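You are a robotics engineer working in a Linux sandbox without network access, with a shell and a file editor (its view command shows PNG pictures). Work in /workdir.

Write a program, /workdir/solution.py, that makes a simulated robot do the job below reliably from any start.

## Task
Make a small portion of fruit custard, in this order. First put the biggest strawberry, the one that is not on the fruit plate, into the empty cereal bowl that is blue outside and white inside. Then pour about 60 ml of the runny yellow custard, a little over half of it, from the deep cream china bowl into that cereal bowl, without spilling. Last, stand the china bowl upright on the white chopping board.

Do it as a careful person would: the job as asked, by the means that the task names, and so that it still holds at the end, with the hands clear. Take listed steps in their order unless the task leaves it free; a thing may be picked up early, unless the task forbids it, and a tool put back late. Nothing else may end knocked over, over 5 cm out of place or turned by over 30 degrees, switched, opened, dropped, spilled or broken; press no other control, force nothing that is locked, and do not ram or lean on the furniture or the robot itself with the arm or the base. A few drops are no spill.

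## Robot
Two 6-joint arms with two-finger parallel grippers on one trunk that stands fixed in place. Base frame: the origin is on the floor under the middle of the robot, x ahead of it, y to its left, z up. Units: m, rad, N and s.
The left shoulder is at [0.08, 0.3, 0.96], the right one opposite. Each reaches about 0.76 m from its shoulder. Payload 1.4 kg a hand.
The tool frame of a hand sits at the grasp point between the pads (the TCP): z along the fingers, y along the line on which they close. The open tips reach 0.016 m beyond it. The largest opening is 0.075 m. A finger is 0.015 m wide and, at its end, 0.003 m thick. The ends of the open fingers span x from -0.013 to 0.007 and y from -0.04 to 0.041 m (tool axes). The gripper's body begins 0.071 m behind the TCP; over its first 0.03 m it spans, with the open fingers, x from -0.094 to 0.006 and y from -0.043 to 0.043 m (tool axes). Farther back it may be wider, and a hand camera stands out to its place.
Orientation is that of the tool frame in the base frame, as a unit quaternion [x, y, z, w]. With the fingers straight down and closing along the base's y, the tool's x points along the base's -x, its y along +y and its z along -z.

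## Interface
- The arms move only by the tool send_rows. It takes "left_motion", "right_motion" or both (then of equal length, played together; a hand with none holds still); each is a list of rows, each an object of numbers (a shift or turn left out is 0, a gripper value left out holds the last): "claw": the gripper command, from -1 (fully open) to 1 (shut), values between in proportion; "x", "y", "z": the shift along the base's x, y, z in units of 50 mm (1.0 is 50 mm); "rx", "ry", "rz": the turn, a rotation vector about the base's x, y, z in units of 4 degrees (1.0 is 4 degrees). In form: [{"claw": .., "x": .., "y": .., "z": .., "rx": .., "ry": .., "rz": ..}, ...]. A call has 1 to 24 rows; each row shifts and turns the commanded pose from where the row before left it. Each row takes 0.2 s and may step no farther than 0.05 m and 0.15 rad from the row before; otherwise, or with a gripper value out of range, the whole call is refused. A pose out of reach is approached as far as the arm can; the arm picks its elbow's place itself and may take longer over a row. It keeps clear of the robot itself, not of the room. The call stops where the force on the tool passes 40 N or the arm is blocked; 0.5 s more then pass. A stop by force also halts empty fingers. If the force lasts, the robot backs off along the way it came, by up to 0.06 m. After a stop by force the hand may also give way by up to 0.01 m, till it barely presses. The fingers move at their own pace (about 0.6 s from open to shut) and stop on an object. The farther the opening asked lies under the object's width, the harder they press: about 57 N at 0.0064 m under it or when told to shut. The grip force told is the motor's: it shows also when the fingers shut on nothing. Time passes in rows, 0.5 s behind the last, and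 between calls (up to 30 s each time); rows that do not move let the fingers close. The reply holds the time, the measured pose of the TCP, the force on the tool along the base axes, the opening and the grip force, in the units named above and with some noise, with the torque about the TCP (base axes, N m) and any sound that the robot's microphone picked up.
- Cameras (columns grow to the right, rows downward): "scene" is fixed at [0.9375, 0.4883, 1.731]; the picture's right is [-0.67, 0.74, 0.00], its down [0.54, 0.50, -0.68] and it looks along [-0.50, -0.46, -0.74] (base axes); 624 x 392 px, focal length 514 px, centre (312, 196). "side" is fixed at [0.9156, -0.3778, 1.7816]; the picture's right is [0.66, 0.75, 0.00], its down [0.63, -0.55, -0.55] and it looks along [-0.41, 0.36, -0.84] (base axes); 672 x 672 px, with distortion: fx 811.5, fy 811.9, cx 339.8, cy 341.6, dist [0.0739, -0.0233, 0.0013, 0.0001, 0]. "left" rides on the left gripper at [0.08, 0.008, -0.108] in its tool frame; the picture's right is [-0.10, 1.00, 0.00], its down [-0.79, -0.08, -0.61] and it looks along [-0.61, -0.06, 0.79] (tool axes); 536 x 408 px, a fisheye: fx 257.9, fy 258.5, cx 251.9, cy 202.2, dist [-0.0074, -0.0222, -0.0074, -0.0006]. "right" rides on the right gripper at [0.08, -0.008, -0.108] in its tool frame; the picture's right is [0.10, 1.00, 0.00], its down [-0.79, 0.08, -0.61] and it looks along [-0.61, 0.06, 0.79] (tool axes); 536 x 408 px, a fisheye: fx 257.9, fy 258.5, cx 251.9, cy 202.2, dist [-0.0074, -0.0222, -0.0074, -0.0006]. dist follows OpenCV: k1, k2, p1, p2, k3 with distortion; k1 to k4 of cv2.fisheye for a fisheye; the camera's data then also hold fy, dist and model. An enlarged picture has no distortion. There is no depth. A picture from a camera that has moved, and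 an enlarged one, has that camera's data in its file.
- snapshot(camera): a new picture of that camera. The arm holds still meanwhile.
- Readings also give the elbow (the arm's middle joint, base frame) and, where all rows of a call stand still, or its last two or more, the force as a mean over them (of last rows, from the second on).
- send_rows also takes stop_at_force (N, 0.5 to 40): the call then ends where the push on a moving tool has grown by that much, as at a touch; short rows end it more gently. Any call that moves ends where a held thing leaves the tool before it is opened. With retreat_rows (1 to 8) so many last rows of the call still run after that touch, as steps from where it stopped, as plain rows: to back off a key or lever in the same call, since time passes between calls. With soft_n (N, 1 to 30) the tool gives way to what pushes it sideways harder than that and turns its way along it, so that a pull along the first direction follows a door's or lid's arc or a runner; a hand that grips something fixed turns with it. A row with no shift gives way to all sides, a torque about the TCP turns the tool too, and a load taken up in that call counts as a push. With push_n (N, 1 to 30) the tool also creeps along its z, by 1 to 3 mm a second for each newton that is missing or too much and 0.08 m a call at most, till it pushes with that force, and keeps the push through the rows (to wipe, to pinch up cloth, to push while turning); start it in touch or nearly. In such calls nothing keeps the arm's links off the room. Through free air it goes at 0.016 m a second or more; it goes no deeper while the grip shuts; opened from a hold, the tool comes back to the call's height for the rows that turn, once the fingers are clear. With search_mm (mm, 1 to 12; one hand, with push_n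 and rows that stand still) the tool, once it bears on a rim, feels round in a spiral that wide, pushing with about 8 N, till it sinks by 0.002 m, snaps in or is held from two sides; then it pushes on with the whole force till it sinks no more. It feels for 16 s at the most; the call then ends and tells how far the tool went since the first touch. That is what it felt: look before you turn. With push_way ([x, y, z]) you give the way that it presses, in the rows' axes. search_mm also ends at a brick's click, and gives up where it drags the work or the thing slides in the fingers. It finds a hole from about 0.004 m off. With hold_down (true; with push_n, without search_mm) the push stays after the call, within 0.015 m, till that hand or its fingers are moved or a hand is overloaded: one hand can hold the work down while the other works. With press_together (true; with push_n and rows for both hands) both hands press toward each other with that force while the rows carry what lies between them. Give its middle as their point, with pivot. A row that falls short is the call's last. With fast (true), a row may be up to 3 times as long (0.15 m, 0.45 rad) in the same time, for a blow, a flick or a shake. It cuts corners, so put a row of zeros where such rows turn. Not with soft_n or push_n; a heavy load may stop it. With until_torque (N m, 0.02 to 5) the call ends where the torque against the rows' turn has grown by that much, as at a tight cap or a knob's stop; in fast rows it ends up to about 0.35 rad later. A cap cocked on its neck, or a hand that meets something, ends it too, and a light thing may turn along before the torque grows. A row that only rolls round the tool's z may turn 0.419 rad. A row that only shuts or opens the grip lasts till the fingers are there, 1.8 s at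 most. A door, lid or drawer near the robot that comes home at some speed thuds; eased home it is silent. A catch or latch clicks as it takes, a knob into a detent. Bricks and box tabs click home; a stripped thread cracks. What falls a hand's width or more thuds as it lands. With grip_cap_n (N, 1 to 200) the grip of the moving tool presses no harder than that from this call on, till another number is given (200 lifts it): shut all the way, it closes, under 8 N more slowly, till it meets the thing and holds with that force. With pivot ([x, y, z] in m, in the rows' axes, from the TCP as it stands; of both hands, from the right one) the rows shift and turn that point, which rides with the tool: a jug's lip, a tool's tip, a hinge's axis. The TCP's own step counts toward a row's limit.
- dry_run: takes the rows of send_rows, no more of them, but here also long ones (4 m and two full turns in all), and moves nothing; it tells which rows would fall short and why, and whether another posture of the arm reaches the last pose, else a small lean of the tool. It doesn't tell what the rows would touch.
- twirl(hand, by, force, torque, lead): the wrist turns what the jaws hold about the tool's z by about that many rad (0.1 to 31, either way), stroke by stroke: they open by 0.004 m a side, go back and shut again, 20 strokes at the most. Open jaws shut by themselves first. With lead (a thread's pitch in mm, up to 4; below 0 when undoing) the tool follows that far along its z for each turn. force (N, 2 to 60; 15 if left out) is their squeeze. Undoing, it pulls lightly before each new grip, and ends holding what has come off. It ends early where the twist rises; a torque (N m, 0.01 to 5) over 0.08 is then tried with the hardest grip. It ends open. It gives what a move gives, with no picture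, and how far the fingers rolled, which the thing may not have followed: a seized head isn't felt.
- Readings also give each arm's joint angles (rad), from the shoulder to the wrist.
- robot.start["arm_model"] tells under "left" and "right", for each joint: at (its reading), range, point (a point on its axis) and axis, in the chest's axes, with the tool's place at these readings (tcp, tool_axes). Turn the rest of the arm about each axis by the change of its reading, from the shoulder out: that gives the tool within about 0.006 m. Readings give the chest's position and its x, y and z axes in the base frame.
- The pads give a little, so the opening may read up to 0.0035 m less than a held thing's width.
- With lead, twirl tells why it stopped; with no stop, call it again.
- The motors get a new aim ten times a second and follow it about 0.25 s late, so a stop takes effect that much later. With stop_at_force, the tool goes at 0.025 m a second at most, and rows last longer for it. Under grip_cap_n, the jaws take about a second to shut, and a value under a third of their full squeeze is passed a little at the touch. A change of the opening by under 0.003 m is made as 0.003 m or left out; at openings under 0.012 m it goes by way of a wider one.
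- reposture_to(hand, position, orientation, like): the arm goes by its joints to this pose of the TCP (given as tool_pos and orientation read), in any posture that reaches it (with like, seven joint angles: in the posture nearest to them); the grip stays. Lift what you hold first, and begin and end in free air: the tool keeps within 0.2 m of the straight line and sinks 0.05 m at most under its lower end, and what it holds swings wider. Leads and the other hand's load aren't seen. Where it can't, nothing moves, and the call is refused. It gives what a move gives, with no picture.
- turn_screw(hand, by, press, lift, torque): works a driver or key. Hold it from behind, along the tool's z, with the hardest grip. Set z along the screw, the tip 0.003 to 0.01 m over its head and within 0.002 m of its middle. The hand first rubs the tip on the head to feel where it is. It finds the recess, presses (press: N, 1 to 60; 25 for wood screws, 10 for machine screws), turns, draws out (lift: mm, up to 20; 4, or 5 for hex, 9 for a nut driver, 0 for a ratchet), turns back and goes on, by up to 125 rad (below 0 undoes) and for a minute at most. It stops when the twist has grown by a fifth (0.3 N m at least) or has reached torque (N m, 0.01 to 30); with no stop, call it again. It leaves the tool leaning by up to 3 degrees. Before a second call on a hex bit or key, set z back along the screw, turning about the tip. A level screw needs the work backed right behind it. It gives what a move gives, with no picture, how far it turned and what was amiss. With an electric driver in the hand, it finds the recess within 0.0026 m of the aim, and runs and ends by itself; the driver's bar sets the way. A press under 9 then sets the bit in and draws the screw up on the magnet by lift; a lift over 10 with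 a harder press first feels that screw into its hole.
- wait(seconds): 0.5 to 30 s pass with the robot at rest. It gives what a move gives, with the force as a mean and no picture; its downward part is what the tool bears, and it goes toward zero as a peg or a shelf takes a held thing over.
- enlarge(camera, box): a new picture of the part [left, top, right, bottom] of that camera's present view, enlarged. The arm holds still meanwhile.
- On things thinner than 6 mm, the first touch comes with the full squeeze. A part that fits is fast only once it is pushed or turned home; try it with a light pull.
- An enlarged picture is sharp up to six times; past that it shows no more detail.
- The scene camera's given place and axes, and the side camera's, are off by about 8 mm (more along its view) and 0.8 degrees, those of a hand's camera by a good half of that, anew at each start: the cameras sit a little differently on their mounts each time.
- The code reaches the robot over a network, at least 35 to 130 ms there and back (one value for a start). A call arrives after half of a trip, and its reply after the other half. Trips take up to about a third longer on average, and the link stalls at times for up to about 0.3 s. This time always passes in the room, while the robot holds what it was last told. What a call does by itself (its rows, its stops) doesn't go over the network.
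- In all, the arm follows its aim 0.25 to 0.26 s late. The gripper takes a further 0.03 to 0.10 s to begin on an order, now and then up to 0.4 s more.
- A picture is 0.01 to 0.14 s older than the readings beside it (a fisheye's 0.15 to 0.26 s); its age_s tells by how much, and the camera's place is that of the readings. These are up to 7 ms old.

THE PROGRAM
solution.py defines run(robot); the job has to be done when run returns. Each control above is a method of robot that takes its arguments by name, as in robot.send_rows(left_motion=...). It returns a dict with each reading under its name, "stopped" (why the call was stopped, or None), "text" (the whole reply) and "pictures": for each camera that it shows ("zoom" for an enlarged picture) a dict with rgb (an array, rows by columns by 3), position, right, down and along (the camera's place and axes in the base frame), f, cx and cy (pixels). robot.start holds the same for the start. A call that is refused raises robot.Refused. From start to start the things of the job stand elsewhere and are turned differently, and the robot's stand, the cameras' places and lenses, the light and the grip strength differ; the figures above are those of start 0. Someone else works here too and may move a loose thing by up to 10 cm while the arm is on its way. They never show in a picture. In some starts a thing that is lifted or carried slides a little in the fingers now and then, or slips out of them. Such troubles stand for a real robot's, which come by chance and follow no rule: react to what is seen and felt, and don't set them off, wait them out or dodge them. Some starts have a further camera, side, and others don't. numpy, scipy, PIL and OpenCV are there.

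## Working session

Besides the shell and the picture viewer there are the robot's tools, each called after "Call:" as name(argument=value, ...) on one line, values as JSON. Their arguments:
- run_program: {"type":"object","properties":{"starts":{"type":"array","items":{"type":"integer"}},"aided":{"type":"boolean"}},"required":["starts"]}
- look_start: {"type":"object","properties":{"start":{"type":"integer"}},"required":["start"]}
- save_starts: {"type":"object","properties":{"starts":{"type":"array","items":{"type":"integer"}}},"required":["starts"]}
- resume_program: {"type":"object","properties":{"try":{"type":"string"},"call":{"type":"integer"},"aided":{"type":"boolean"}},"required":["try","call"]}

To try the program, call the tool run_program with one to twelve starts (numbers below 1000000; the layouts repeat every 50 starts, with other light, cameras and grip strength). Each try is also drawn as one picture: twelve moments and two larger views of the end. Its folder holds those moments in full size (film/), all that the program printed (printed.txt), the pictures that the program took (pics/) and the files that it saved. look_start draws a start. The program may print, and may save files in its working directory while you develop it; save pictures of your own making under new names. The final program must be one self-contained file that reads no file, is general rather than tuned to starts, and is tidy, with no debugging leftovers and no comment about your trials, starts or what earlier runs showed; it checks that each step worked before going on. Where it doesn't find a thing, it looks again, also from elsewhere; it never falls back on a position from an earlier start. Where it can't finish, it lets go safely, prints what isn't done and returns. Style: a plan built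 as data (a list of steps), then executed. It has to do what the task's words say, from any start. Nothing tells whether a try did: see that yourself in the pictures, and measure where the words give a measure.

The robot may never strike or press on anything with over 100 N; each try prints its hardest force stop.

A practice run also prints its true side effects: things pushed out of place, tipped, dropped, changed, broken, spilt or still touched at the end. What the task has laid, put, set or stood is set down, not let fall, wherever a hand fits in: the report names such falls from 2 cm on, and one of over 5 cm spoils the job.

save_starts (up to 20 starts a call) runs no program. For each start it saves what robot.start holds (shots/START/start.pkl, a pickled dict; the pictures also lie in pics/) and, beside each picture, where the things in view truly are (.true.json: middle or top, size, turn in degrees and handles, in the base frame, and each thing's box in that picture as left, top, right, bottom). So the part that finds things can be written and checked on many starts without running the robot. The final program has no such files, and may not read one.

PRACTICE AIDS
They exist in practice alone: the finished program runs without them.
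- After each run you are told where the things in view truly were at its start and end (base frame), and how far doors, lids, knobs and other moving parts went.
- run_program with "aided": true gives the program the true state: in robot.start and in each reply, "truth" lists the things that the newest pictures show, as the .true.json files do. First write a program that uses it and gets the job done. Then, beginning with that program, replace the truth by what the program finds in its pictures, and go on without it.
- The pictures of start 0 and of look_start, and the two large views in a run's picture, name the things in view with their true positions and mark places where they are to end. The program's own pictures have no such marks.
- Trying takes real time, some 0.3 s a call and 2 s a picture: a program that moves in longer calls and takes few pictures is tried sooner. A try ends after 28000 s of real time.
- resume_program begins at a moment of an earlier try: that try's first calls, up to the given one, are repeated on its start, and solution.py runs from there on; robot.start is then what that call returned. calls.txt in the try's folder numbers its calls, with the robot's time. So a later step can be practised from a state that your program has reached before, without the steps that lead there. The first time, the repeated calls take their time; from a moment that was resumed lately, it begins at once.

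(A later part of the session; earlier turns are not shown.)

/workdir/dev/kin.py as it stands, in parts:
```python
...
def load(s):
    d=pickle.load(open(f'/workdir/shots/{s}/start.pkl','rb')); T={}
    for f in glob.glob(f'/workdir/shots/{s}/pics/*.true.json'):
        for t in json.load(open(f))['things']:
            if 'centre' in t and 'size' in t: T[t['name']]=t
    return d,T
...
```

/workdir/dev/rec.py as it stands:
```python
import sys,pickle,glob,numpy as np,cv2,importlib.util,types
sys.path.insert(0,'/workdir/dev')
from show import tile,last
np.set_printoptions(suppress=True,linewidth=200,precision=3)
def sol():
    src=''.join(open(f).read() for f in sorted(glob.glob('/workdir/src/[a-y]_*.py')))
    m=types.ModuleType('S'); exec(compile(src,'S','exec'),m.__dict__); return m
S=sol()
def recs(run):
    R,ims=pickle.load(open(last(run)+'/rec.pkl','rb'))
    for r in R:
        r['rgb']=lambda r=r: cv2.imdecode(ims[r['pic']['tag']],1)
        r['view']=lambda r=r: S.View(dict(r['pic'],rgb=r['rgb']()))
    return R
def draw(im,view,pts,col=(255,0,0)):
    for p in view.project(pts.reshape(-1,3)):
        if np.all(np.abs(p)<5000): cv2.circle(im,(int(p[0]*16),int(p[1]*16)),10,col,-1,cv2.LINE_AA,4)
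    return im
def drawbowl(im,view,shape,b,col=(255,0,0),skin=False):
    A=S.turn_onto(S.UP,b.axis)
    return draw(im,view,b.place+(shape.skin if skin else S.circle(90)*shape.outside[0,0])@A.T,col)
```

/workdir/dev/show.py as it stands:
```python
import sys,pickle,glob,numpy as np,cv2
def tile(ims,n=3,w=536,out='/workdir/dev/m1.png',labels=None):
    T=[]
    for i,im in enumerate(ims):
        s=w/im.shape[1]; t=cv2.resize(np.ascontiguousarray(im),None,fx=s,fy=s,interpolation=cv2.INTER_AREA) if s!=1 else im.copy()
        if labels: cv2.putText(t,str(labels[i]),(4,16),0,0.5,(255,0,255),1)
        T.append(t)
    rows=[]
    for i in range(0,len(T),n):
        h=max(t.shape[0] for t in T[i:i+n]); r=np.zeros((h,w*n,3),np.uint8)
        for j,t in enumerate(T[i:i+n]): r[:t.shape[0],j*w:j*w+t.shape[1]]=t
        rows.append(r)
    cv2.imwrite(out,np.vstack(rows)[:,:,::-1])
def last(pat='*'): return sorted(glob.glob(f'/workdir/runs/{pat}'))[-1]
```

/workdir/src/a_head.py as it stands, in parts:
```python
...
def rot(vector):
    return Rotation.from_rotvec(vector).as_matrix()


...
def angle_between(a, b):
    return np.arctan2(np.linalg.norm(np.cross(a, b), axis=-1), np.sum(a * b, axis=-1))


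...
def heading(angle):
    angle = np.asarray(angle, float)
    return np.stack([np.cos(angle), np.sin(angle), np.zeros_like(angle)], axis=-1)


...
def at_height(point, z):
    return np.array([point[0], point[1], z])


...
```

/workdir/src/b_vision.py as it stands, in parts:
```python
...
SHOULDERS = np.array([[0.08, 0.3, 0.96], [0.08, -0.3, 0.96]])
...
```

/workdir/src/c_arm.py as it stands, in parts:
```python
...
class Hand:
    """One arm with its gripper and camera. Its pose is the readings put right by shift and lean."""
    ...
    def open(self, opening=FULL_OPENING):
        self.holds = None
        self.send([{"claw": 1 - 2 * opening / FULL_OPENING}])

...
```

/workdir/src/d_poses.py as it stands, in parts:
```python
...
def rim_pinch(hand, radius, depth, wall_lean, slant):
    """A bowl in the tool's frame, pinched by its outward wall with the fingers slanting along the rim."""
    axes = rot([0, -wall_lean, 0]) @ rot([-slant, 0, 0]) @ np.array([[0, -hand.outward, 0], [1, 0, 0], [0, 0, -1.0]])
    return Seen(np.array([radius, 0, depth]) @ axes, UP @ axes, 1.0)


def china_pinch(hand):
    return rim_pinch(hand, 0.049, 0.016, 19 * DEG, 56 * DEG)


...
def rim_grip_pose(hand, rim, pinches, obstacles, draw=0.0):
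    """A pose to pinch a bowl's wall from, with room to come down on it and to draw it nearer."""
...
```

```bash
cd /workdir && cat src/d_poses.py src/z_debug.py; cat dev/sum.sh dev/build.sh
```

```text
# ---------------------------------------------------------------- choosing poses

BERRY_AHEAD = 0.004
BERRY_OPENING = 0.048
RIM_OPENING = 0.0375
BERRY_HOVER = 0.085
RIM_HOVERS = ((0.08, 0.85), (0.056, 0.55))
CARRY_Z = CEREAL_Z + CHINA.height + 0.019
LANDING = 0.018
EASY_REACH = 0.65
MOST_DRAW = 0.038
LEAST_MARGIN = 0.054


def about_up(angles):
    return rot(np.multiply.outer(angles, UP))


def over(hand, positions, height, back=0.55):
    """Higher up, and drawn back toward the shoulder by that share of the height."""
    return positions + UP * height - back * height * heading(hand.arm.bearing(positions))


def aloft(hand, positions, height):
    """Higher up with a load: drawn back only where the reach needs it, else away from the counter's edge."""
    back = np.interp(flat_distance(positions, hand.arm.pivots[0]), [0.48, 0.56], [-0.12, 0.55])
    return over(hand, positions, height, back[..., None])


def board_margin(board, points):
    """How far inside the board's edges points lie."""
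    local = (points - board.place) @ np.array([board.axis, np.cross(UP, board.axis)]).T
    return np.min(BOARD_SIZE / 2 - np.abs(local), axis=-1)


def bowl_obstacle(shape, place):
    return lambda points: shape.gap(points - place)


def board_obstacle(board):
    return lambda points: np.maximum(-board_margin(board, points), points[..., 2] - BOARD_Z)


def choose(hand, stages, merit, skin, obstacles, what):
    """Index of the best candidate whose poses are in reach and clear of the obstacles at every stage."""
    alive = np.arange(len(merit))
    room, elbow = np.full(len(merit), 0.018), np.full(len(merit), 0.9)
    for positions, axes in stages:
        postures, reached = hand.solve(positions[alive], axes[alive])
        alive, postures = alive[reached], postures[reached]
        points = placed(skin, positions[alive], axes[alive])
        gaps = [points[:, skin[:, 2] < -0.05, 2] - COUNTER_Z] + [gap(points) for gap in obstacles]
        room[alive] = np.minimum(room[alive], np.hstack(gaps).min(axis=1))
        elbow[alive] = np.minimum(elbow[alive], postures[:, 2])
        alive = alive[room[alive] > 0.005]
        if not len(alive):
            raise OutOfReach(f"the {hand.side} hand cannot reach {what}")
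    return alive[np.argmax((merit + 100 * room + 1.5 * elbow)[alive])]


def turning_cost(hand, axes):
    return 0.3 * np.linalg.norm(rotvec(axes @ hand.axes.T), axis=1)


def leaning_axes(hand, place, veer, pitch, roll):
    """Fingers down, then pitched away from the shoulder and rolled about themselves."""
    return about_up(hand.arm.bearing(place) + veer) @ rot(np.outer(pitch, [0, -1, 0])) @ FINGERS_DOWN @ about_up(roll)


def berry_grip_pose(hand, berry, obstacles):
    """A pose round the strawberry that has both fingertips about equally high over the counter."""
    veer, pitch, roll = grid(np.arange(-60, 61, 10) * DEG, np.arange(10, 56, 5) * DEG, np.arange(-20, 21, 10) * DEG)
    axes = leaning_axes(hand, berry, veer, pitch, roll)
    positions = berry - axes[:, :, 2] * BERRY_AHEAD
    merit = -1.5 * pitch - 0.3 * np.abs(veer) - 8 * np.abs(axes[:, 2, 1]) - turning_cost(hand, axes)
    best = choose(hand, [(positions, axes), (positions + UP * BERRY_HOVER, axes)], merit, hand_skin(FULL_OPENING),
                  obstacles, "the strawberry")
    return positions[best], axes[best]


def berry_release_pose(hand, cereal, obstacles):
    """A pose that has the strawberry as low in the cereal bowl as the hand's size and reach allow."""
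    pitch, roll, beyond, lift = grid(np.arange(34, 75, 4) * DEG, np.arange(-45, 46, 15) * DEG,
                                     np.arange(-0.04, 0.025, 0.008), [0.005, 0.010, 0.015, 0.022, 0.029, 0.036])
    axes = leaning_axes(hand, cereal, 0 * pitch, pitch, roll)
    berries = (cereal + np.outer(beyond, heading(hand.arm.bearing(cereal)))
               + np.outer(CEREAL.floor + BERRY_RADIUS + lift, UP))
    positions = berries - axes[:, :, 2] * BERRY_AHEAD
    merit = (-50 * lift - 60 * np.maximum(lift - 0.015, 0) - 10 * np.abs(beyond) - 0.6 * np.abs(roll) - 0.5 * pitch
             - 500 * np.maximum(BERRY_RADIUS + 0.004 - CEREAL.gap(berries - cereal), 0) - turning_cost(hand, axes))
    stages = [(over(hand, positions, height), axes) for height in (0, 0.03, CEREAL_Z + 0.065 - positions[:, 2:])]
    best = choose(hand, stages, merit, hand_skin(BERRY_OPENING), obstacles, "into the cereal bowl")
    return positions[best], axes[best]


def rim_pinch(hand, radius, depth, wall_lean, slant):
    """A bowl in the tool's frame, pinched by its outward wall with the fingers slanting along the rim."""
    axes = rot([0, -wall_lean, 0]) @ rot([-slant, 0, 0]) @ np.array([[0, -hand.outward, 0], [1, 0, 0], [0, 0, -1.0]])
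    return Seen(np.array([radius, 0, depth]) @ axes, UP @ axes, 1.0)


def china_pinch(hand):
    return rim_pinch(hand, 0.049, 0.016, 19 * DEG, 56 * DEG)


def cereal_pinches(hand):
    return [rim_pinch(hand, 0.070, 0.010, 16 * DEG, slant * DEG) for slant in range(44, 69, 4)]


def holding(grip, rims, frames):
    """Tool poses that put a held bowl at rims, turned to frames (x from the fingers across the bowl)."""
    across = unit(grip.place - grip.axis * (grip.place @ grip.axis))
    axes = frames @ np.array([across, np.cross(grip.axis, across), grip.axis])
    return rims - axes @ grip.place, axes


def rim_grip_pose(hand, rim, pinches, obstacles, draw=0.0):
    """A pose to pinch a bowl's wall from, with room to come down on it and to draw it nearer."""
    yaw, bearing = np.arange(10, 111, 4) * DEG, hand.arm.bearing(rim)
    frames = about_up(bearing - hand.outward * yaw)
    positions, axes = map(np.concatenate, zip(*[holding(pinch, rim, frames) for pinch in pinches]))
    merit = -np.tile(np.abs(yaw - 60 * DEG), len(pinches)) - turning_cost(hand, axes)
    stages = [(positions, axes), (positions - draw * heading(bearing), axes)]
    stages += [(over(hand, positions, *hover), axes) for hover in RIM_HOVERS]
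    best = choose(hand, stages, merit, hand_skin(RIM_OPENING), obstacles, "the bowl's rim")
    return positions[best], axes[best]


# How to pour: the point under the lip, the bowl's yaw, and the way of the lip in the bowl's frame.
Pour = namedtuple("Pour", "target yaw lip")


def pouring(hand, grip, pour, tilt):
    """Tool poses with the china bowl tilted about its lip, which comes forward and down before it drips."""
    frames = about_up(pour.yaw) @ rot(np.cross(UP, heading(pour.lip)) * np.asarray(tilt)[..., None])
    height = np.interp(tilt, [0, 22 * DEG, 50 * DEG], [CARRY_Z - CEREAL_Z, 0.050, 0.031])
    back = np.interp(tilt, [0, 16 * DEG], [0.02, 0])[..., None] * heading(hand.arm.bearing(pour.target))
    lip = (frames @ heading(pour.lip)[..., None])[..., 0] * CHINA.radius
    return holding(grip, pour.target + np.multiply.outer(height, UP) - back - lip, frames)


def pour_plan(hand, grip, cereal):
    yaw, lip, nearer = grid(np.arange(32, 93, 6) * DEG, np.arange(5, 76, 10) * DEG, np.arange(0, 0.041, 0.008))
    bearing = hand.arm.bearing(cereal)
    targets = cereal - 0.012 * heading(bearing + yaw + lip) - np.outer(nearer, heading(bearing))
    pours = Pour(targets, bearing + yaw, lip)
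    stages = [pouring(hand, grip, pours, tilt * DEG) for tilt in (16, 0, 35, 52)]
    merit = (-0.5 * np.abs(lip - 45 * DEG) - 0.5 * np.abs(yaw - 62 * DEG) - 25 * nearer
             - turning_cost(hand, stages[1][1]))
    best = choose(hand, stages, merit, hand_skin(0.005), [bowl_obstacle(CEREAL, cereal)], "over the cereal bowl")
    return Pour(*(values[best] for values in pours))


def places_on(board):
    """Places for the rim of the china bowl as it stands on the board, and how good each is."""
    along, across = grid(*[np.linspace(-half, half, int(half / 0.004)) for half in BOARD_SIZE / 2 - LEAST_MARGIN])
    rims = board.place + np.outer(along, board.axis) + np.outer(across, np.cross(UP, board.axis)) + UP * CHINA.height
    return rims, 40 * np.minimum(board_margin(board, rims), 0.08)


def places_between(home, board, cereal):
    """Free places on the counter between the china bowl's own and the board, the better where the left hand reaches."""
    x, y = grid(np.linspace(home[0], board.place[0], 5), np.linspace(home[1], board.place[1], 60))
    rims = np.column_stack([x, y, np.full(len(x), CHINA_Z)])
    room = np.minimum(flat_distance(rims, cereal) - CEREAL.radius, -board_margin(board, rims)) - CHINA.radius
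    worth = 40 * np.minimum(room, 0.04) - 40 * np.maximum(flat_distance(rims, SHOULDERS[0]) - 0.62, 0)
    return rims[room > 0.01], worth[room > 0.01]


def standing_pose(hand, grip, rims, worth, obstacles):
    """A pose that stands the held china bowl at the best of the given places for its rim."""
    index, yaw = grid(np.arange(len(rims)), np.arange(36, 85, 12) * DEG)
    positions, axes = holding(grip, rims[index], about_up(hand.arm.bearing(rims[index]) - hand.outward * yaw))
    merit = (worth[index] - 0.3 * np.abs(yaw - 60 * DEG) - np.linalg.norm(positions - hand.position, axis=1)
             - turning_cost(hand, axes))
    stages = [(positions + UP * LANDING, axes), (positions + UP * 0.003, axes),
              (aloft(hand, positions, CARRY_Z - rims[0, 2]), axes)]
    skin = np.concatenate([hand_skin(RIM_OPENING), grip.place + circle(36) * CHINA.radius @ turn_onto(UP, grip.axis).T])
    best = choose(hand, stages, merit, skin, obstacles, "a place for the china bowl")
    return positions[best], axes[best]


def viewing_posture(hand, place):
    """A posture that shows the camera place from above, with the hand well off to its own side of it."""
    skin = hand_skin(0)[::5]
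    sights = place + np.concatenate([circle(8) * 0.085, circle(8) * 0.06 + [0.03, -0.06 * hand.outward, 0.07]])
    random = np.random.default_rng(0)
    postures = random.uniform(hand.arm.low, hand.arm.high, (20000, 6))
    for spread in (0.3, 0.2, 0.1, 0.05, 0.03):
        positions, axes = hand.arm.poses(postures)
        points = placed(skin, positions, axes)
        local = (sights - positions[:, None]) @ axes - hand.camera.position
        x, y, z = np.moveaxis(unit(local) @ hand.camera.axes, -1, 0)
        hidden = np.maximum.reduce([y + 0.2 - 0.5 * np.abs(x), -0.62 - y, 0.68 - z, np.zeros_like(x)]).max(axis=1)
        intrusion = np.maximum.reduce([1.06 - points[..., 2], points[..., 0] - place[0] - 0.04, 0.22 - points[..., 0],
                                       0.09 - hand.outward * (points[..., 1] - place[1])]).max(axis=1)
        eye = positions + axes @ hand.camera.position - place
        merit = (np.minimum(unit(eye)[:, 2], 0.85) - 2 * np.abs(np.linalg.norm(eye, axis=1) - 0.3) - 4 * hidden
                 - 20 * np.maximum(intrusion, 0) - 0.03 * np.linalg.norm(postures - hand.posture, axis=1))
        best = postures[np.argsort(-merit)[:40]]
        postures = np.repeat(best, 100, axis=0) + random.normal(0, spread, (4000, 6))
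        postures = np.clip(postures, hand.arm.low, hand.arm.high)
    return best[0]


# ---------------------------------------------------------------- DEV ONLY
import pickle, time, traceback
np.set_printoptions(suppress=True, linewidth=200, precision=3)
_LOG = open('log.txt', 'w'); _REC = []; _S = {}
def _log(*a): print('%6.1f' % _S.get('t', 0), *a, file=_LOG, flush=True)
def _mm(v): return '[' + ' '.join('%.1f' % (1000 * x) for x in v) + ']'
def _truth(key):
    for t in _S.get('truth') or []:
        if key in t['name'] and 'centre' in t and 'size' in t: return np.array(t['centre']), t.get('tilt')
    return None, None
import os, re
_m = re.search(r'start(\d+)', os.getcwd()); _N = int(_m.group(1)) if _m else -1; _log('cwd', os.getcwd())
NO_SIDE = 3000 <= _N < 5000; BLIND = 4000 <= _N < 5000
_fv = Job.fixed_views
Job.fixed_views = lambda s: [] if BLIND and not s.has_seen_all() else _fv(s)
class _Spy:
    def __init__(s, r): s.r = r; s.start = dict(r.start, pictures={k: v for k, v in r.start['pictures'].items() if not (NO_SIDE and k == 'side')}); s.Refused = r.Refused; s.n = 0; _S['truth'] = r.start.get('truth')
    def __getattr__(s, name):
        def call(**k):
            r = getattr(s.r, name)(**k); s.n += 1
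            _S['t'] = r.get('time_s', _S.get('t', 0)); _S['n'] = s.n
            if r.get('truth'): _S['truth'] = r['truth']
            _S['side'] = sd = 'left' if _S.get('job') and _S['job'].hand.side == 'left' else 'right'
            w = r.get(sd + '_width')
            if sd + '_tool_pos' in r: _S.setdefault('trail', []).append(np.array(r[sd + '_tool_pos']))
            if w is not None:
                if 0.00025 < abs(w - _S.get('w', w)) and max(w, _S['w']) < 0.045: _log('   WIDTH call', s.n, name, _S['w'], '->', w, r[sd + '_tool_pos'])
                _S['w'] = w
            for key in ('big straw', 'cereal bowl', 'china', 'board'):
                t = _truth(key)[0]; o = _S.setdefault('pos', {}).get(key)
                if t is not None:
                    if o is not None and np.linalg.norm(t - o) > 0.004 and not (key in ('big straw', 'china') and (w or _S.get('w', 1)) < 0.045 and max(t[2], o[2]) > 0.93): _log('   MOVED', key, _mm(t - o), 'call', s.n, name, 'hand', r.get(sd + '_tool_pos'))
                    _S['pos'][key] = t
            if name == 'send_rows':
                odd = [l for l in r['text'].split('\n') if not l.startswith(('time_s', 'left_', 'right_', 'chest', 'right joints allow', 'left joints allow'))]
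                if odd or r['stopped']: _log('   ! call', s.n, r['stopped'], odd)
            for cam, p in r.get('pictures', {}).items(): p['tag'] = '%03d_%s' % (s.n, k.get('camera'))
            return r
        return call
_vinit = View.__init__
def _vi(s, p): _vinit(s, p); s.pic = p
View.__init__ = _vi
def _wrapfind(name, key=None, dz=0):
    f = globals()[name]
    def g(view, *a, **k):
        _S['depth'] = _S.get('depth', 0) + 1
        r = f(view, *a, **k); _S['depth'] -= 1
        if _S['depth'] == 0:
            txt = r
            if isinstance(r, Seen):
                txt = '%s tilt %.1f sup %.2f' % (_mm(r.place), angle_between(r.axis, UP) / DEG, r.support); t, tl = _truth(key)
                if t is not None: txt += ' err %s truetilt %s' % (_mm(r.place - t - UP * dz), tl)
            _log('    ', name, view.pic.get('tag'), txt)
            pic = {k2: v for k2, v in view.pic.items() if k2 != 'rgb'}; pic.update(position=view.position, right=view.axes[:, 0], down=view.axes[:, 1], along=view.axes[:, 2])
            _S.setdefault('ims', {}).setdefault(pic.get('tag'), cv2.imencode('.png', view.pic['rgb'])[1])
            cl = lambda x: tuple(x) if isinstance(x, Seen) else ('CEREAL' if x is CEREAL else 'CHINA' if x is CHINA else x)
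            _REC.append(dict(f=name, pic=pic, args=[cl(x) for x in a], out=cl(r), truth=_truth(key) if key else None))
        return r
    globals()[name] = g
for _a in (('find_berry', 'big straw'), ('find_cereal', 'cereal bowl', 0.034), ('find_china', 'china', 0.025), ('find_board', 'board', 0.006), ('fit_china', 'china', 0.025), ('fit_cereal', 'cereal bowl', 0.034), ('custard_in',), ('berry_in',)): _wrapfind(*_a)
for _k, _f in list(FINDERS.items()): FINDERS[_k] = globals()[_f.__name__]
def _wrapm(cls, name, after):
    f = getattr(cls, name)
    def g(s, *a, **k):
        n = _S.get('n', 0); _S['n0'] = len(_S.setdefault('trail', []))
        try: r = f(s, *a, **k)
        except Exception as e: _log('  X', name, repr(e)); raise
        _log(' ', name, '(calls %d-%d)' % (n + 1, _S.get('n', 0)), after(s, r, *a)); return r
    setattr(cls, name, g); return g
def _tt(key): t, tl = _truth(key); return '' if t is None else ' TRUE %s %s tilt %s' % (key, _mm(t), tl)
_wrapm(Hand, 'settle', lambda s, r, p, A, *a: '%s to %s miss %s %s elbow %.2f' % (s.side, _mm(p), _mm(s.position - p), (rotvec(s.axes @ A.T) / DEG).round(1), s.posture[2]) + (' trail ' + ' '.join(_mm(q + s.shift - p) for q in _S['trail'][_S['n0']:-1]) if len(_S['trail']) - _S['n0'] > 2 else ''))
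_wrapm(Hand, 'come_down', lambda s, r, p, A: 'miss %s' % _mm(s.position - p) + (' HELD UP' if s.position[2] - p[2] > 0.004 else ''))
_wrapm(Hand, 'swing', lambda s, r, q: '%s at %s dq %s' % (s.side, _mm(s.position), (s.posture - q).round(2)))
_wrapm(Hand, 'shut', lambda s, r, f: '%s at %s width %.4f force %.1f' % (s.side, _mm(s.position), s.reading('width'), s.reading('gripper_force')) + _tt('big straw') + _tt('china'))
_wrapm(Hand, 'touch_down', lambda s, r, h: 'z-h ' + ' '.join('%.0f' % (1000 * (q[2] + s.shift[2] - h)) for q in _S['trail'][_S['n0'] - 1:]) + _tt('china'))
_wrapm(Hand, 'level_by', lambda s, r, *a: '%s lean %s shift %s' % (s.side, (rotvec(s.lean) / DEG).round(1), _mm(s.shift)))
_open = Hand.open
def _op(s, *a): _log('  before open', _mm(s.position), 'w %.4f' % s.reading('width'), _tt('big straw'), _tt('china'), _tt('cereal bowl')); _open(s, *a)
Hand.open = _op
_wrapm(Job, 'tip', lambda s, r, t, p: 'to %.1f read %.1f' % (t / DEG, angle_between(s.held_china().axis, UP) / DEG) + _tt('china'))
_wait = Hand.wait
def _wt(s, t):
    _wait(s, t); j = _S['job']
    if t == 0.7: _log('   hold read %.1f want %.1f w %.4f' % (angle_between(j.held_china().axis, UP) / DEG, j.tilt / DEG, s.reading('width')), _tt('china'))
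Hand.wait = _wt
_wrapm(Job, 'align_cameras', lambda s, r: ' '.join(k + _mm(v) for k, v in s.camera_shifts.items()))
_wrapm(Job, 'gauge', lambda s, r: 'CUSTARD %.1f POURED %.1f' % (s.custard, s.poured()))
_wrapm(Job, 'aim', lambda s, r: ('LOOSE ' if s.loose else '') + 'grip %s %s target %s yaw %.0f lip %.0f lean %s' % (_mm(s.grip.place), s.grip.axis, _mm(s.pour.target), (s.pour.yaw - s.right.arm.bearing(s.pour.target)) / DEG, s.pour.lip / DEG, (rotvec(s.right.lean) / DEG).round(1)) + _tt('cereal bowl'))
def _wrapplan(name):
    f = globals()[name]
    def g(hand, *a):
        p, A = f(hand, *a); _log('   ', name, _mm(p), 'pitch %.0f roll %.0f' % (angle_between(A[:, 2], -UP) / DEG, np.arcsin(A[2, 1]) / DEG), 'rel', _mm(p - a[0]) if isinstance(a[0], np.ndarray) else ''); return p, A
    globals()[name] = g
for _a in ('berry_grip_pose', 'berry_release_pose', 'rim_grip_pose', 'standing_pose'): _wrapplan(_a)
_co = carry_out
def carry_out(job, step):
    _S['job'] = job
    _log('STEP', step.aim, 'call', _S.get('n', 0)); r = _co(job, step); _log('STEP result', r); return r
_run = run
def run(robot):
    t = time.process_time()
    try: _run(_Spy(robot))
    except Exception: _log(traceback.format_exc()); raise
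    finally:
        _log('cpu %.0f' % (time.process_time() - t)); pickle.dump((_REC, _S.get('ims')), open('rec.pkl', 'wb'))
#!/bin/sh
# sum.sh RUN : short summary of logs
for d in /workdir/runs/$1*; do echo "== $(basename $d)"; grep -E "WIDTH|MOVED|CUSTARD|  X |  ! |touch_down|HELD UP|Traceback|Error|result False" $d/log.txt | grep -v "WIDTH.*0.0[0-9]* -> 0.0[1-4]\|WIDTH.* 0.0[1-4][0-9]* -> 0.00" | sed 's/(calls [0-9-]*)//;s/  */ /g' | cut -c1-${2:-130}; done
#!/bin/sh
# build.sh [dev]: assemble solution.py
cd /workdir
cat src/[a-y]_*.py > solution.py
[ "$1" = dev ] && cat src/z_debug.py >> solution.py
python -c "import ast;ast.parse(open('solution.py').read())" && wc -l solution.py
```

```bash
cd /workdir && cat src/b_vision.py
```

```text
# ---------------------------------------------------------------- pictures

class View:
    """A picture with its camera and the colour measures that the finders use."""

    def __init__(self, picture):
        self.position = np.array(picture["position"], float)
        axes = np.column_stack([picture["right"], picture["down"], picture["along"]])
        self.axes = Rotation.from_matrix(axes).as_matrix()
        self.focal = np.array([picture["f"], picture.get("fy", picture["f"])])
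        self.centre = np.array([picture["cx"], picture["cy"]]) - 0.5
        self.model, self.dist = picture.get("model"), picture.get("dist")
        self.size = np.array(picture["rgb"].shape[1::-1])
        rgb = cv2.GaussianBlur(picture["rgb"].astype(np.float32), (0, 0), 0.8)
        red, green, blue = np.moveaxis(rgb, -1, 0)
        self.log = np.log(rgb + 10)
        self.light = np.log(red + 10)
        self.yellow = (np.minimum(red, green) - blue) / ((red + green) / 2 + 10)
        self.red = (red - np.maximum(green, blue)) / (red + 10)
        self.blue = (blue - np.maximum(red, 0.7 * green)) / (blue + 10)

    def turn_about(self, point, turn):
        self.position = point + turn @ (self.position - point)
        self.axes = turn @ self.axes

    def project(self, points):
        local = (np.asarray(points, float) - self.position) @ self.axes
        across, ahead = local[..., :2], local[..., 2:]
        k = self.dist
        if self.model == "fisheye":
            angle = np.arctan2(np.linalg.norm(across, axis=-1, keepdims=True), ahead)
            s = np.minimum(angle ** 2, 1.7)
            plane = unit(across) * angle * (1 + s * (k[0] + s * (k[1] + s * (k[2] + s * k[3]))))
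            plane = np.where(angle > 1.1, 10.0, plane)
        else:
            plane = across / np.maximum(ahead, 1e-3)
            if self.model:
                s = np.minimum(np.sum(plane ** 2, axis=-1, keepdims=True), 1)
                plane = plane * (1 + s * (k[0] + s * (k[1] + s * k[4])))
        return plane * self.focal + self.centre

    def shows(self, points, margin=2):
        pixels = self.project(points)
        return np.all((pixels >= margin) & (pixels < self.size - margin), axis=-1)

    @staticmethod
    def read(channel, pixels):
        """The channel at an array of pixels; not a number outside the picture."""
        table = np.clip(pixels.reshape(-1, pixels.shape[-2], 2), -99, 9999).astype(np.float32)
        values = cv2.remap(channel, table[..., 0], table[..., 1], cv2.INTER_LINEAR,
                           borderMode=cv2.BORDER_CONSTANT, borderValue=(np.nan,) * 4)
        return values.reshape(pixels.shape[:-1] + channel.shape[2:])


CELL = 0.004
WORK_AREA = np.stack(np.meshgrid(np.arange(0.20, 0.92, CELL), np.arange(-0.70, 0.70, CELL), [0.0],
                                 indexing="ij"), axis=-1)[:, :, 0]
SHOULDERS = np.array([[0.08, 0.3, 0.96], [0.08, -0.3, 0.96]])
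FROM_SHOULDER = np.min([flat_distance(WORK_AREA, s) for s in SHOULDERS], axis=0)


def masked_mean(values, kernel, least=0.5):
    """Mean of a top-down map under a kernel; not a number where too little of it is in view."""
    kernel = kernel.astype(np.float32) / kernel.sum()
    seen = np.isfinite(values).astype(np.float32)
    total, share = (cv2.filter2D(m, -1, kernel, borderType=cv2.BORDER_CONSTANT)
                    for m in (np.nan_to_num(values), seen))
    return np.where(share > least, total / np.maximum(share, 1e-3), np.nan)


def ring_mean(values, inner, outer):
    steps = np.arange(-int(outer / CELL) - 1, int(outer / CELL) + 2) * CELL
    distance = np.hypot(*np.meshgrid(steps, steps))
    return masked_mean(values, (distance >= inner) & (distance <= outer))


def best_spots(view, score_at, height, allowed, count):
    """The best-scoring separate places on a top-down map of the picture at that height."""
    scores = score_at(view.project(WORK_AREA + UP * height))
    scores = np.where(allowed & np.isfinite(scores), scores, 0)
    spots = []
    while len(spots) < count and scores.max() > 0:
        spots.append(WORK_AREA[np.unravel_index(scores.argmax(), scores.shape)] + UP * height)
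        scores[flat_distance(WORK_AREA, spots[-1]) < 0.05] = 0
    return spots


def find_edges(view, channel, points, next_points, middle, reach):
    """For points on an outline: the nearest strong edge in the picture, its normal and its strength."""
    pixels = view.project(points)
    along = unit(view.project(next_points) - pixels)
    normals = np.column_stack([along[:, 1], -along[:, 0]])
    normals *= np.sign(np.sum((pixels - view.project(middle)) * normals, axis=1, keepdims=True))
    steps = np.arange(-np.ceil(reach) - 1, np.ceil(reach) + 1.1, 0.5)
    profile = view.read(channel, pixels[:, None] + steps[:, None] * normals[:, None])
    drop = np.nan_to_num(profile[:, :-4] - profile[:, 4:])
    if drop.ndim == 3:
        drop = np.linalg.norm(drop * [0.7, 0.7, 0.4], axis=-1)
    steps = steps[2:-2]
    peak = np.clip((drop * np.exp(-0.5 * (steps / steps[-1]) ** 2)).argmax(axis=1), 1, len(steps) - 2)
    before, top, after = (drop[np.arange(len(drop)), peak + k] for k in (-1, 0, 1))
    shift = steps[peak] + 0.25 * np.clip((before - after) / np.minimum(before - 2 * top + after, -1e-6), -2, 2)
    return pixels + shift[:, None] * normals, normals, top


def fit_outline(view, shape, outlines, start, reaches, tilt_doubt):
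    """Move a bowl's model until its outlines lie on edges in the picture.

    outlines(eye) gives (channel, points, next points) in the bowl's frame for a camera at eye.
    """
    upright = turn_onto(UP, start.axis)
    x = np.concatenate([start.place, [0, 0]])

    def frame(x):
        return upright @ rot([x[3], x[4], 0])

    for reach in reaches:
        rim, axes = x[:3], frame(x)
        scale = np.ptp(view.project(rim + circle(16) * shape.radius @ axes.T), axis=0).max() / (2 * shape.radius)
        if not view.shows(rim, -50) or scale > 1e4:
            return Seen(start.place, start.axis, 0.0)
        parts = [(points, *find_edges(view, channel, rim + points @ axes.T, rim + onward @ axes.T,
                                      rim + points.mean(axis=0) @ axes.T, max(reach * scale, 2.5)))
                 for channel, points, onward in outlines((view.position - rim) @ axes) if len(points) > 5]
        model, found, normals, strength = (np.concatenate(column) for column in zip(*parts))
        weight = np.clip(strength / 0.15, 0, 1)

        def misses(x):
            return np.sum((view.project(x[:3] + model @ frame(x).T) - found) * normals, axis=1)

        softness = max(0.6, reach * scale / 6)
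        x = least_squares(
            lambda x: np.concatenate([softness * np.arctan(misses(x) / softness) * weight, x[3:] / tilt_doubt]),
            x, x_scale=[0.01, 0.01, 0.01, 0.1, 0.1], max_nfev=20).x
    confirmed = (np.abs(misses(x)) < max(1.0, 0.0007 * scale)) & (strength > 0.05)
    return Seen(x[:3], frame(x)[:, 2], confirmed.mean())


def rim_crossing(eye, points):
    """How far from a bowl's axis the lines of sight to points pass the plane of its rim."""
    return np.linalg.norm(points[..., :2] + (eye - points)[..., :2]
                          * (-points[..., 2:] / (eye[2] - points[..., 2:])), axis=-1)


def fit_cereal(view, start, reaches):
    rim = circle(120) * CEREAL.outside[0, 0] - UP * 0.0004
    return fit_outline(view, CEREAL, lambda eye: [(view.light, rim, np.roll(rim, -1, axis=0))],
                       start, reaches, tilt_doubt=0.15)


def fit_china(view, start, reaches, millilitres):
    """Fit the china bowl by its silhouette and by the part of its rim that has custard behind it."""
    level = CHINA.level_of(millilitres)
    lip = circle(120) * CHINA.inside[0, 0] + UP * CHINA.inside[0, 1]

    def outlines(eye):
        sight = (CHINA.skin - eye) @ turn_onto(UP, unit(-eye))
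        flat = sight[:, :2] / sight[:, 2:]
        hull = cv2.convexHull(flat.astype(np.float32), returnPoints=False)[:, 0]
        hull = np.append(hull, hull[0])
        length = np.concatenate([[0], np.cumsum(np.linalg.norm(np.diff(flat[hull], axis=0), axis=1))])
        marks = np.linspace(0, length[-1], 120, endpoint=False)
        points, onward = (np.column_stack([np.interp(m, length, c) for c in CHINA.skin[hull].T])
                          for m in (marks, marks + length[-1] / 500))
        behind = lip + (lip - eye) * (level - lip[0, 2]) / min(lip[0, 2] - eye[2], -1e-4)
        edged = flat_distance(behind, 0) < CHINA.inner_radius(level) - 0.005
        return [(view.log, points, onward), (view.yellow, lip[edged], np.roll(lip, -1, axis=0)[edged])]

    return fit_outline(view, CHINA, outlines, start, reaches, tilt_doubt=0.1)


def custard_in(view, shape, bowl, up):
    """Millilitres under the level line at which a bowl's inner wall turns yellow; None without such a line."""
    axes = turn_onto(UP, bowl.axis)
    wall = circle(120) * shape.inner_radius(shape.levels)[:, None, None] + UP * shape.levels[:, None, None]
    in_sight = rim_crossing((view.position - bowl.place) @ axes, wall) < shape.inside[0, 0] - 0.003
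    yellow = np.where(in_sight, view.read(view.yellow, view.project(bowl.place + wall @ axes.T)), np.nan)
    height = wall @ (up @ axes)
    step = np.clip(yellow[:-12] - yellow[12:], -0.3, 0.3)
    usable = np.isfinite(step) & (height[12:] - height[:-12] > 0.0005)
    borders = np.arange(-0.07, 0, 0.0002)
    total, count = (np.histogram(height[6:-6][usable], borders, weights=w)[0] for w in (step[usable], None))
    line = total / np.maximum(count, 50)
    if line.max() < 0.04:
        return None
    weight = np.maximum(line - 0.6 * line.max(), 0) * (np.abs(np.arange(len(line)) - line.argmax()) <= 6)
    return shape.millilitres(np.average(borders[1:] - 0.0001, weights=weight), angle_between(bowl.axis, up))


def search_area(near, limit):
    return FROM_SHOULDER < limit if near is None else flat_distance(WORK_AREA, near) < 0.15


def upright_bowls(view, score, fit, reaches, height, sunk, near, limit):
    """Bowls fitted where one is expected, else at the best spots for a score that looks that far sunk under the rim.

    The expected place is also tried with the short reaches alone, which clutter behind the bowl cannot lead astray.
    """
    bowls = [] if near is None else [fit(Seen(near, UP, 0), reaches[first:]) for first in (0, 2)]
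    if all(bowl.support < 0.7 for bowl in bowls):
        bowls += [fit(Seen(spot + UP * sunk, UP, 0), reaches) for z in height - sunk + np.array([-0.015, 0, 0.015])
                  for spot in best_spots(view, score, z, search_area(near, limit), 2)]
    return [bowl for bowl in sorted(bowls, key=lambda bowl: -bowl.support)
            if bowl.support > 0.55 and angle_between(bowl.axis, UP) < 20 * DEG and abs(bowl.place[2] - height) < 0.08
            and (near is not None or bowl.support > 0.66 and flat_distance(SHOULDERS, bowl.place).min() < limit)]


def find_cereal(view, near=None):
    """The bowl that is white inside and blue outside."""
    def score(pixels):
        light, blue = view.read(view.light, pixels), np.clip(view.read(view.blue, pixels) - 0.1, 0, 0.3)
        paler = np.minimum(ring_mean(light, 0.058, 0.071), ring_mean(light, 0, 0.058) + 0.3)
        bluer = ring_mean(blue, 0.075, 0.092) - 2 * ring_mean(blue, 0, 0.072)
        return paler - ring_mean(light, 0.078, 0.092) + 12 * bluer

    def blue_outside(bowl):
        points = bowl.place + CEREAL.skin
        in_sight = (rim_crossing(view.position - bowl.place, CEREAL.skin) > CEREAL.radius + 0.002) & view.shows(points)
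        blue = view.read(view.blue, view.project(points))[in_sight]
        return np.mean(blue > 0.15) > 0.25 if len(blue) > 20 else bowl.support > 0.7

    bowls = upright_bowls(view, score, partial(fit_cereal, view), (0.016, 0.010, 0.005, 0.003, 0.002),
                          CEREAL_Z, 0, near, limit=0.84)
    return next(filter(blue_outside, bowls), None)


def find_china(view, near=None, millilitres=FILLING_ML):
    """The cream bowl with custard in it. Where it is expected, the custard may be hidden or glare."""
    def score(pixels):
        yellow = np.clip(view.read(view.yellow, pixels), 0, 0.6)
        pool = sum(ring_mean(yellow, 0, radius) for radius in (0.02, 0.032, 0.044)) / 3
        return pool - 0.5 * np.maximum(ring_mean(yellow, 0.060, 0.076), 0.2)

    def is_china(bowl):
        pool = bowl.place + circle(40) * np.linspace(0, 0.04, 9)[:, None, None]
        return (np.mean(view.read(view.yellow, view.project(pool)) > 0.3) > 0.12
                or near is not None and np.linalg.norm(bowl.place - near) < 0.035 and bowl.support > 0.65)

    bowls = upright_bowls(view, score, partial(fit_china, view, millilitres=millilitres),
                          (0.010, 0.007, 0.004, 0.002, 0.0015),
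                          CHINA_Z if near is None else near[2], -CHINA.level_of(millilitres) / 2, near, limit=0.70)
    return next(filter(is_china, bowls), None)


def berry_in(view, cereal):
    inside = cereal.place + circle(40) * np.linspace(0.005, 0.045, 9)[:, None, None] + UP * (CEREAL.floor + 0.025)
    return np.mean(view.read(view.red, view.project(inside)) > 0.35) > 0.03


def red_blob(view, spot):
    """Direction and apparent radius (rad) of the red patch that the camera sees at spot."""
    sight = spot - view.position
    steps = np.linspace(-1, 1, 121) * 2.6 * BERRY_RADIUS / np.linalg.norm(sight)
    frame = turn_onto(UP, unit(sight))
    rays = np.stack(np.meshgrid(steps, steps, [1.0]), axis=-1)[:, :, 0] @ frame.T
    red = np.nan_to_num(view.read(view.red, view.project(view.position + rays)))
    redness = red / max(np.percentile(red[45:76, 45:76], 85), 0.45)
    core = cv2.morphologyEx((redness > 0.62).astype(np.uint8), cv2.MORPH_OPEN, np.ones((5, 5), np.uint8))
    contours = cv2.findContours(core, cv2.RETR_EXTERNAL, cv2.CHAIN_APPROX_NONE)[0]
    if not contours:
        return None
    # The outline also takes in the thin red edge that the leaves cut off from the core.
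    middle, radius = cv2.minEnclosingCircle(max(contours, key=cv2.contourArea))
    points = cv2.findNonZero((redness > 0.54).astype(np.uint8))
    moments = cv2.moments(cv2.convexHull(points[np.linalg.norm(points[:, 0] - middle, axis=1) < 1.15 * radius]))
    x, y = (np.interp(moments[m] / moments["m00"], np.arange(121), steps) for m in ("m10", "m01"))
    return unit(frame @ [x, y, 1]), np.sqrt(moments["m00"] / np.pi) * (steps[1] - steps[0])


def find_berry(view, near=None):
    """The strawberry that lies by itself on the counter; its distance follows from its height and size."""
    def score(pixels):
        red = np.clip((view.read(view.red, pixels) - 0.3) / 0.2, 0, 1)
        return ring_mean(red, 0, 0.016) - 4 * ring_mean(red, 0.040, 0.075) - 0.3

    for spot in best_spots(view, score, BERRY_Z, search_area(near, 0.70), 3):
        blob = red_blob(view, spot)
        if blob is None:
            continue
        ray, radius = blob
        by_size, by_height = BERRY_RADIUS / np.sin(radius), (BERRY_Z - view.position[2]) / ray[2]
        if 0.7 < by_size / by_height < 1.4:
            weights = [(0.04 * by_size) ** -2, (0.005 / ray[2]) ** -2]
            return Seen(view.position + ray * np.average([by_size, by_height], weights=weights), UP, 1.0)
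    return None


def find_board(view, near=None):
    """The chopping board: an even, pale rectangle of its size, with nothing of the kind around it.

    A poor likeness, as of a board that is half hidden, counts only where the board is expected.
    """
    pixels = view.project(WORK_AREA + UP * BOARD_Z)
    light, tinted = view.read(view.log[..., 1].copy(), pixels), np.abs(view.read(view.yellow, pixels))
    rough = np.minimum(np.abs(light - cv2.medianBlur(np.nan_to_num(light), 5)), 0.06)
    pale = np.clip(light - np.nanpercentile(light, 50) - 0.2, -0.3, 0.5) - 8 * rough - np.maximum(tinted - 0.15, 0)
    pale = np.nan_to_num(pale).astype(np.float32)
    x, y = np.meshgrid(*[np.arange(-52, 53) * CELL] * 2, indexing="ij")
    yaws = np.arange(0, 180, 3) * DEG

    def likeness(yaw):
        beyond = np.maximum(np.abs(x * np.cos(yaw) + y * np.sin(yaw)) - BOARD_SIZE[0] / 2,
                            np.abs(y * np.cos(yaw) - x * np.sin(yaw)) - BOARD_SIZE[1] / 2)
        inside, border, around, farther = (band / np.float32(band.sum()) for band in (
            (low <= beyond) & (beyond < high) for low, high in ((-1, 0), (-0.015, 0), (0, 0.015), (0.005, 0.02))))
        return (cv2.filter2D(pale, -1, inside + border - around, borderType=cv2.BORDER_CONSTANT)
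                - 4.7 * cv2.filter2D(np.clip(pale, 0, 0.3), -1, farther, borderType=cv2.BORDER_CONSTANT))

    scores, least = np.array([likeness(yaw) for yaw in yaws]) * search_area(near, 0.72), 0.5
    if near is not None and scores.max() < least:
        scores, least = scores * (flat_distance(WORK_AREA, near) < 0.02), 0.1
    turn, row, column = np.unravel_index(scores.argmax(), scores.shape)
    board = Seen(WORK_AREA[row, column] + UP * BOARD_Z, heading(yaws[turn]), scores.max())
    return board if board.support > least else None


def fingertip_pixel(view, guess, outward, slant):
    """The tip of a dark finger that rises from the picture's lower edge, searched around guess."""
    pixels = np.stack(np.meshgrid(*[np.arange(-25, 25.1, 0.5)] * 2), axis=-1) + guess
    share = np.linspace(0, 1, 8)[:, None]
    edges = [(np.zeros((4, 2)), [0, -1]),
             ([-3 * outward, 4] + share * [30 * slant, 30], [-outward, 0]),
             ([2 * outward, 1] + share * [18 * outward + 26 * slant, 25], [0.8 * outward, -0.6])]
    light = view.log.mean(axis=-1)
    contrast = sum(np.clip(view.read(light, pixels + point + 2 * np.array(normal))
                           - view.read(light, pixels + point - 2 * np.array(normal)), -1, 0.5)
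                   for points, normal in edges for point in points)
    return pixels[np.unravel_index(np.nanargmax(contrast), contrast.shape)]


def camera_offset(view, position, axes):
    """How far a hand camera sits from its stated place (tool axes), told by the open fingertips."""
    tips = position + np.array([[0.0064, -0.039, 0.0153], [0.0064, 0.039, 0.0153]]) @ axes.T
    slant = -axes[:, 0] @ view.axes[:, 0]
    seen = [fingertip_pixel(view, guess, outward, slant) for guess, outward in zip(view.project(tips), (-1, 1))]
    fit = least_squares(lambda shift: np.append(view.project(tips - axes @ shift) - seen, shift / 0.005),
                        np.zeros(3), x_scale=0.001)
    return fit.x if np.abs(fit.fun).max() < 3.5 else np.zeros(3)
```

```bash
cd /workdir/dev && cat t53.py | head -50; cat > t60.py <<'E'
import json,glob,numpy as np
rows=[]
for s in range(40):
    f=glob.glob(f'/workdir/shots/{s}/**/*scene*.true.json',recursive=True)
    if not f: continue
    T=json.load(open(f[0])); T=T if isinstance(T,list) else T.get('things',T)
    d={}
    for t in T:
        for k in ('big straw','cereal bowl','china','board'):
            if k in t['name'] and 'centre' in t and k not in d: d[k]=np.array(t['centre'])
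    if 'cereal bowl' in d:
        c=d['cereal bowl']; rows.append((np.hypot(c[0]-.08,c[1]+.3),np.hypot(c[0]-.08,c[1]-.3),s,c[:2].round(3),{k:v[:2].round(2).tolist() for k,v in d.items() if k!='cereal bowl'}))
for r in sorted(rows,key=lambda r:-r[0]): print('%.3f %.3f'%r[:2],*r[2:])
E
python t60.py
```

```text
from rec import *
from kin import load
from multiprocessing import Pool
class R:
    def __init__(s,d): s.start=d
d,T=load(11); B=S.bowl_obstacle
def one(a):
    lean,low=a
    h=S.Hand(R(d),'right',dict(d)); h.lean=S.rot(np.array(lean)*S.DEG); h.arm.low[2]=low
    chi=np.array([0.6,-0.22,S.CHINA_Z]); berry=np.array([0.46,0,S.BERRY_Z]); g=S.china_pinch(h)
    def draw(cer): p,A=S.rim_grip_pose(h,cer,S.cereal_pinches(h),[B(S.BERRY_LUMP,berry),B(S.CHINA,chi)],S.MOST_DRAW); return 'pitch %.0f'%(S.angle_between(A[:,2],-S.UP)/S.DEG)
    def rel(cer): p,A=S.berry_release_pose(h,cer,[B(S.CEREAL,cer),B(S.CHINA,chi)]); return 'fall %2.0f '%(1000*((p+A[:,2]*S.BERRY_AHEAD)[2]-cer[2]-S.CEREAL.floor-S.BERRY_RADIUS))
    def pour(cer): p=S.pour_plan(h,g,cer); return 'lipoff %2.0f'%(1000*S.flat_distance(p.target,cer))
    o='lean %s low %.2f'%(lean,low)
    for f in (draw,rel,pour):
        lo,hi,t=0.66,0.78,''
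        for _ in range(5):
            m=(lo+hi)/2
            try: t=f(S.at_height(S.SHOULDERS[1]+m*S.heading(0.46),S.CEREAL_Z)); lo=m
            except S.Trouble: hi=m
        o+=' | %s %.3f %s'%(f.__name__,lo,t)
    return o
if __name__=='__main__':
    print(d['arm_model']['right']['range'])
    for o in Pool(2).map(one,[(l,low) for low in (0.42,0.25) for l in ((0,0,0),(0,4,0),(0,-4,0))]): print(o)
0.718 0.703 11 [0.724 0.017] {'big straw': [0.46, 0.01], 'china': [0.61, -0.21], 'board': [0.58, 0.28]}
0.697 0.729 39 [ 0.726 -0.038] {'big straw': [0.5, -0.15], 'china': [0.51, -0.29], 'board': [0.57, 0.24]}
0.690 0.669 25 [0.689 0.024] {'big straw': [0.58, -0.14], 'china': [0.44, -0.2], 'board': [0.49, 0.36]}
0.684 0.679 26 [0.692 0.005] {'big straw': [0.56, -0.03], 'china': [0.55, -0.18], 'board': [0.62, 0.28]}
0.683 0.708 2 [ 0.707 -0.028] {'big straw': [0.56, -0.01], 'china': [0.56, -0.24], 'board': [0.62, 0.23]}
0.678 0.651 15 [0.672 0.03 ] {'big straw': [0.47, 0.06], 'china': [0.58, -0.27], 'board': [0.58, 0.29]}
0.650 0.718 9 [ 0.691 -0.077] {'big straw': [0.51, -0.13], 'china': [0.62, -0.37], 'board': [0.61, 0.28]}
0.637 0.674 6 [ 0.662 -0.04 ] {'big straw': [0.46, 0.02], 'china': [0.58, -0.26], 'board': [0.55, 0.35]}
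0.631 0.707 13 [ 0.673 -0.085] {'big straw': [0.53, -0.03], 'china': [0.59, -0.31], 'board': [0.56, 0.24]}
0.629 0.701 19 [ 0.669 -0.08 ] {'big straw': [0.45, -0.06], 'china': [0.53, -0.37], 'board': [0.55, 0.22]}
0.627 0.633 23 [ 0.634 -0.006] {'big straw': [0.45, -0.04], 'china': [0.51, -0.34], 'board': [0.54, 0.29]}
0.609 0.679 0 [ 0.646 -0.075] {'big straw': [0.5, -0.17], 'china': [0.56, -0.33], 'board': [0.57, 0.3]}
0.604 0.601 18 [0.603 0.003] {'big straw': [0.48, 0.07], 'china': [0.55, -0.27], 'board': [0.57, 0.29]}
0.600 0.662 20 [ 0.632 -0.066] {'big straw': [0.5, 0.01], 'china': [0.56, -0.28], 'board': [0.56, 0.28]}
0.595 0.644 16 [ 0.62  -0.051] {'big straw': [0.42, -0.02], 'china': [0.46, -0.28], 'board': [0.5, 0.27]}
0.593 0.631 3 [ 0.612 -0.039] {'big straw': [0.43, -0.01], 'china': [0.55, -0.32], 'board': [0.48, 0.31]}
0.592 0.633 28 [ 0.613 -0.042] {'big straw': [0.41, -0.12], 'china': [0.45, -0.29], 'board': [0.5, 0.28]}
0.590 0.634 35 [ 0.612 -0.044] {'big straw': [0.42, -0.07], 'china': [0.45, -0.25], 'board': [0.51, 0.22]}
0.583 0.717 10 [ 0.642 -0.145] {'big straw': [0.46, -0.18], 'china': [0.53, -0.31], 'board': [0.56, 0.11]}
0.579 0.679 8 [ 0.625 -0.105] {'big straw': [0.41, -0.08], 'china': [0.56, -0.3], 'board': [0.51, 0.22]}
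0.578 0.648 17 [ 0.611 -0.072] {'big straw': [0.46, -0.16], 'china': [0.58, -0.34], 'board': [0.51, 0.13]}
0.577 0.628 7 [ 0.601 -0.051] {'big straw': [0.45, -0.13], 'china': [0.54, -0.26], 'board': [0.48, 0.22]}
0.575 0.632 37 [ 0.601 -0.057] {'big straw': [0.5, 0.07], 'china': [0.45, -0.27], 'board': [0.51, 0.35]}
0.572 0.645 21 [ 0.606 -0.074] {'big straw': [0.44, -0.14], 'china': [0.54, -0.3], 'board': [0.49, 0.24]}
0.571 0.659 33 [ 0.611 -0.091] {'big straw': [0.46, -0.02], 'china': [0.51, -0.26], 'board': [0.51, 0.23]}
0.566 0.653 14 [ 0.605 -0.088] {'big straw': [0.47, -0.03], 'china': [0.54, -0.35], 'board': [0.53, 0.18]}
0.564 0.703 1 [ 0.623 -0.147] {'big straw': [0.46, -0.08], 'china': [0.57, -0.38], 'board': [0.48, 0.16]}
0.554 0.682 38 [ 0.608 -0.131] {'big straw': [0.48, 0.0], 'china': [0.5, -0.31], 'board': [0.51, 0.32]}
0.552 0.647 5 [ 0.592 -0.095] {'big straw': [0.46, -0.16], 'china': [0.55, -0.36], 'board': [0.52, 0.23]}
0.552 0.647 22 [ 0.592 -0.095] {'big straw': [0.43, -0.16], 'china': [0.51, -0.28], 'board': [0.5, 0.15]}
0.552 0.647 27 [ 0.592 -0.095] {'big straw': [0.43, -0.02], 'china': [0.52, -0.27], 'board': [0.48, 0.21]}
0.552 0.647 36 [ 0.592 -0.095] {'big straw': [0.47, -0.07], 'china': [0.47, -0.26], 'board': [0.53, 0.18]}
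0.551 0.662 12 [ 0.598 -0.112] {'big straw': [0.43, -0.17], 'china': [0.54, -0.41], 'board': [0.5, 0.25]}
0.551 0.609 24 [ 0.574 -0.057] {'big straw': [0.44, -0.15], 'china': [0.5, -0.25], 'board': [0.5, 0.29]}
0.543 0.647 30 [ 0.586 -0.104] {'big straw': [0.43, -0.06], 'china': [0.56, -0.39], 'board': [0.52, 0.16]}
0.535 0.678 4 [ 0.592 -0.145] {'big straw': [0.42, -0.01], 'china': [0.5, -0.33], 'board': [0.49, 0.23]}
0.515 0.584 31 [ 0.537 -0.063] {'big straw': [0.41, -0.09], 'china': [0.45, -0.32], 'board': [0.44, 0.23]}
0.508 0.552 29 [ 0.516 -0.039] {'big straw': [0.4, -0.1], 'china': [0.42, -0.22], 'board': [0.46, 0.22]}
0.490 0.648 34 [ 0.546 -0.15 ] {'big straw': [0.55, -0.02], 'china': [0.53, -0.3], 'board': [0.51, 0.26]}
```

```bash
cd /workdir/dev && sh build.sh dev && cat > t61.py <<'E'
from rec import *
from kin import load
from multiprocessing import Pool
class R:
    def __init__(s,d): s.start=d
d,T=load(11); B=S.bowl_obstacle
def one(a):
    lean,top=a
    h=S.Hand(R(d),'right',dict(d)); h.lean=S.rot(np.array(lean)*S.DEG)
    chi=np.array([0.6,-0.22,S.CHINA_Z]); berry=np.array([0.46,0,S.BERRY_Z]); g=S.china_pinch(h)
    pinches=[S.rim_pinch(h, 0.070, 0.010, 16 * S.DEG, slant * S.DEG) for slant in range(44, top, 4)]
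    def draw(cer): p,A=S.rim_grip_pose(h,cer,pinches,[B(S.BERRY_LUMP,berry),B(S.CHINA,chi)],S.MOST_DRAW); return 'pitch %.0f'%(S.angle_between(A[:,2],-S.UP)/S.DEG)
    o='lean %s top %d'%(lean,top)
    for f in (draw,):
        lo,hi,t=0.66,0.78,''
        for _ in range(6):
            m=(lo+hi)/2
            try: t=f(S.at_height(S.SHOULDERS[1]+m*S.heading(0.46),S.CEREAL_Z)); lo=m
            except S.Trouble: hi=m
        o+=' | %s %.3f %s'%(f.__name__,lo,t)
    return o
if __name__=='__main__':
    for o in Pool(2).map(one,[(l,top) for top in (69,81) for l in ((0,0,0),(0,4,0),(0,-4,0))]): print(o)
E
python t61.py
```

```text
1591 solution.py
lean (0, 0, 0) top 69 | draw 0.726 pitch 65
lean (0, 4, 0) top 69 | draw 0.737 pitch 65
lean (0, -4, 0) top 69 | draw 0.714 pitch 65
lean (0, 0, 0) top 81 | draw 0.726 pitch 65
lean (0, 4, 0) top 81 | draw 0.737 pitch 65
lean (0, -4, 0) top 81 | draw 0.714 pitch 65
```

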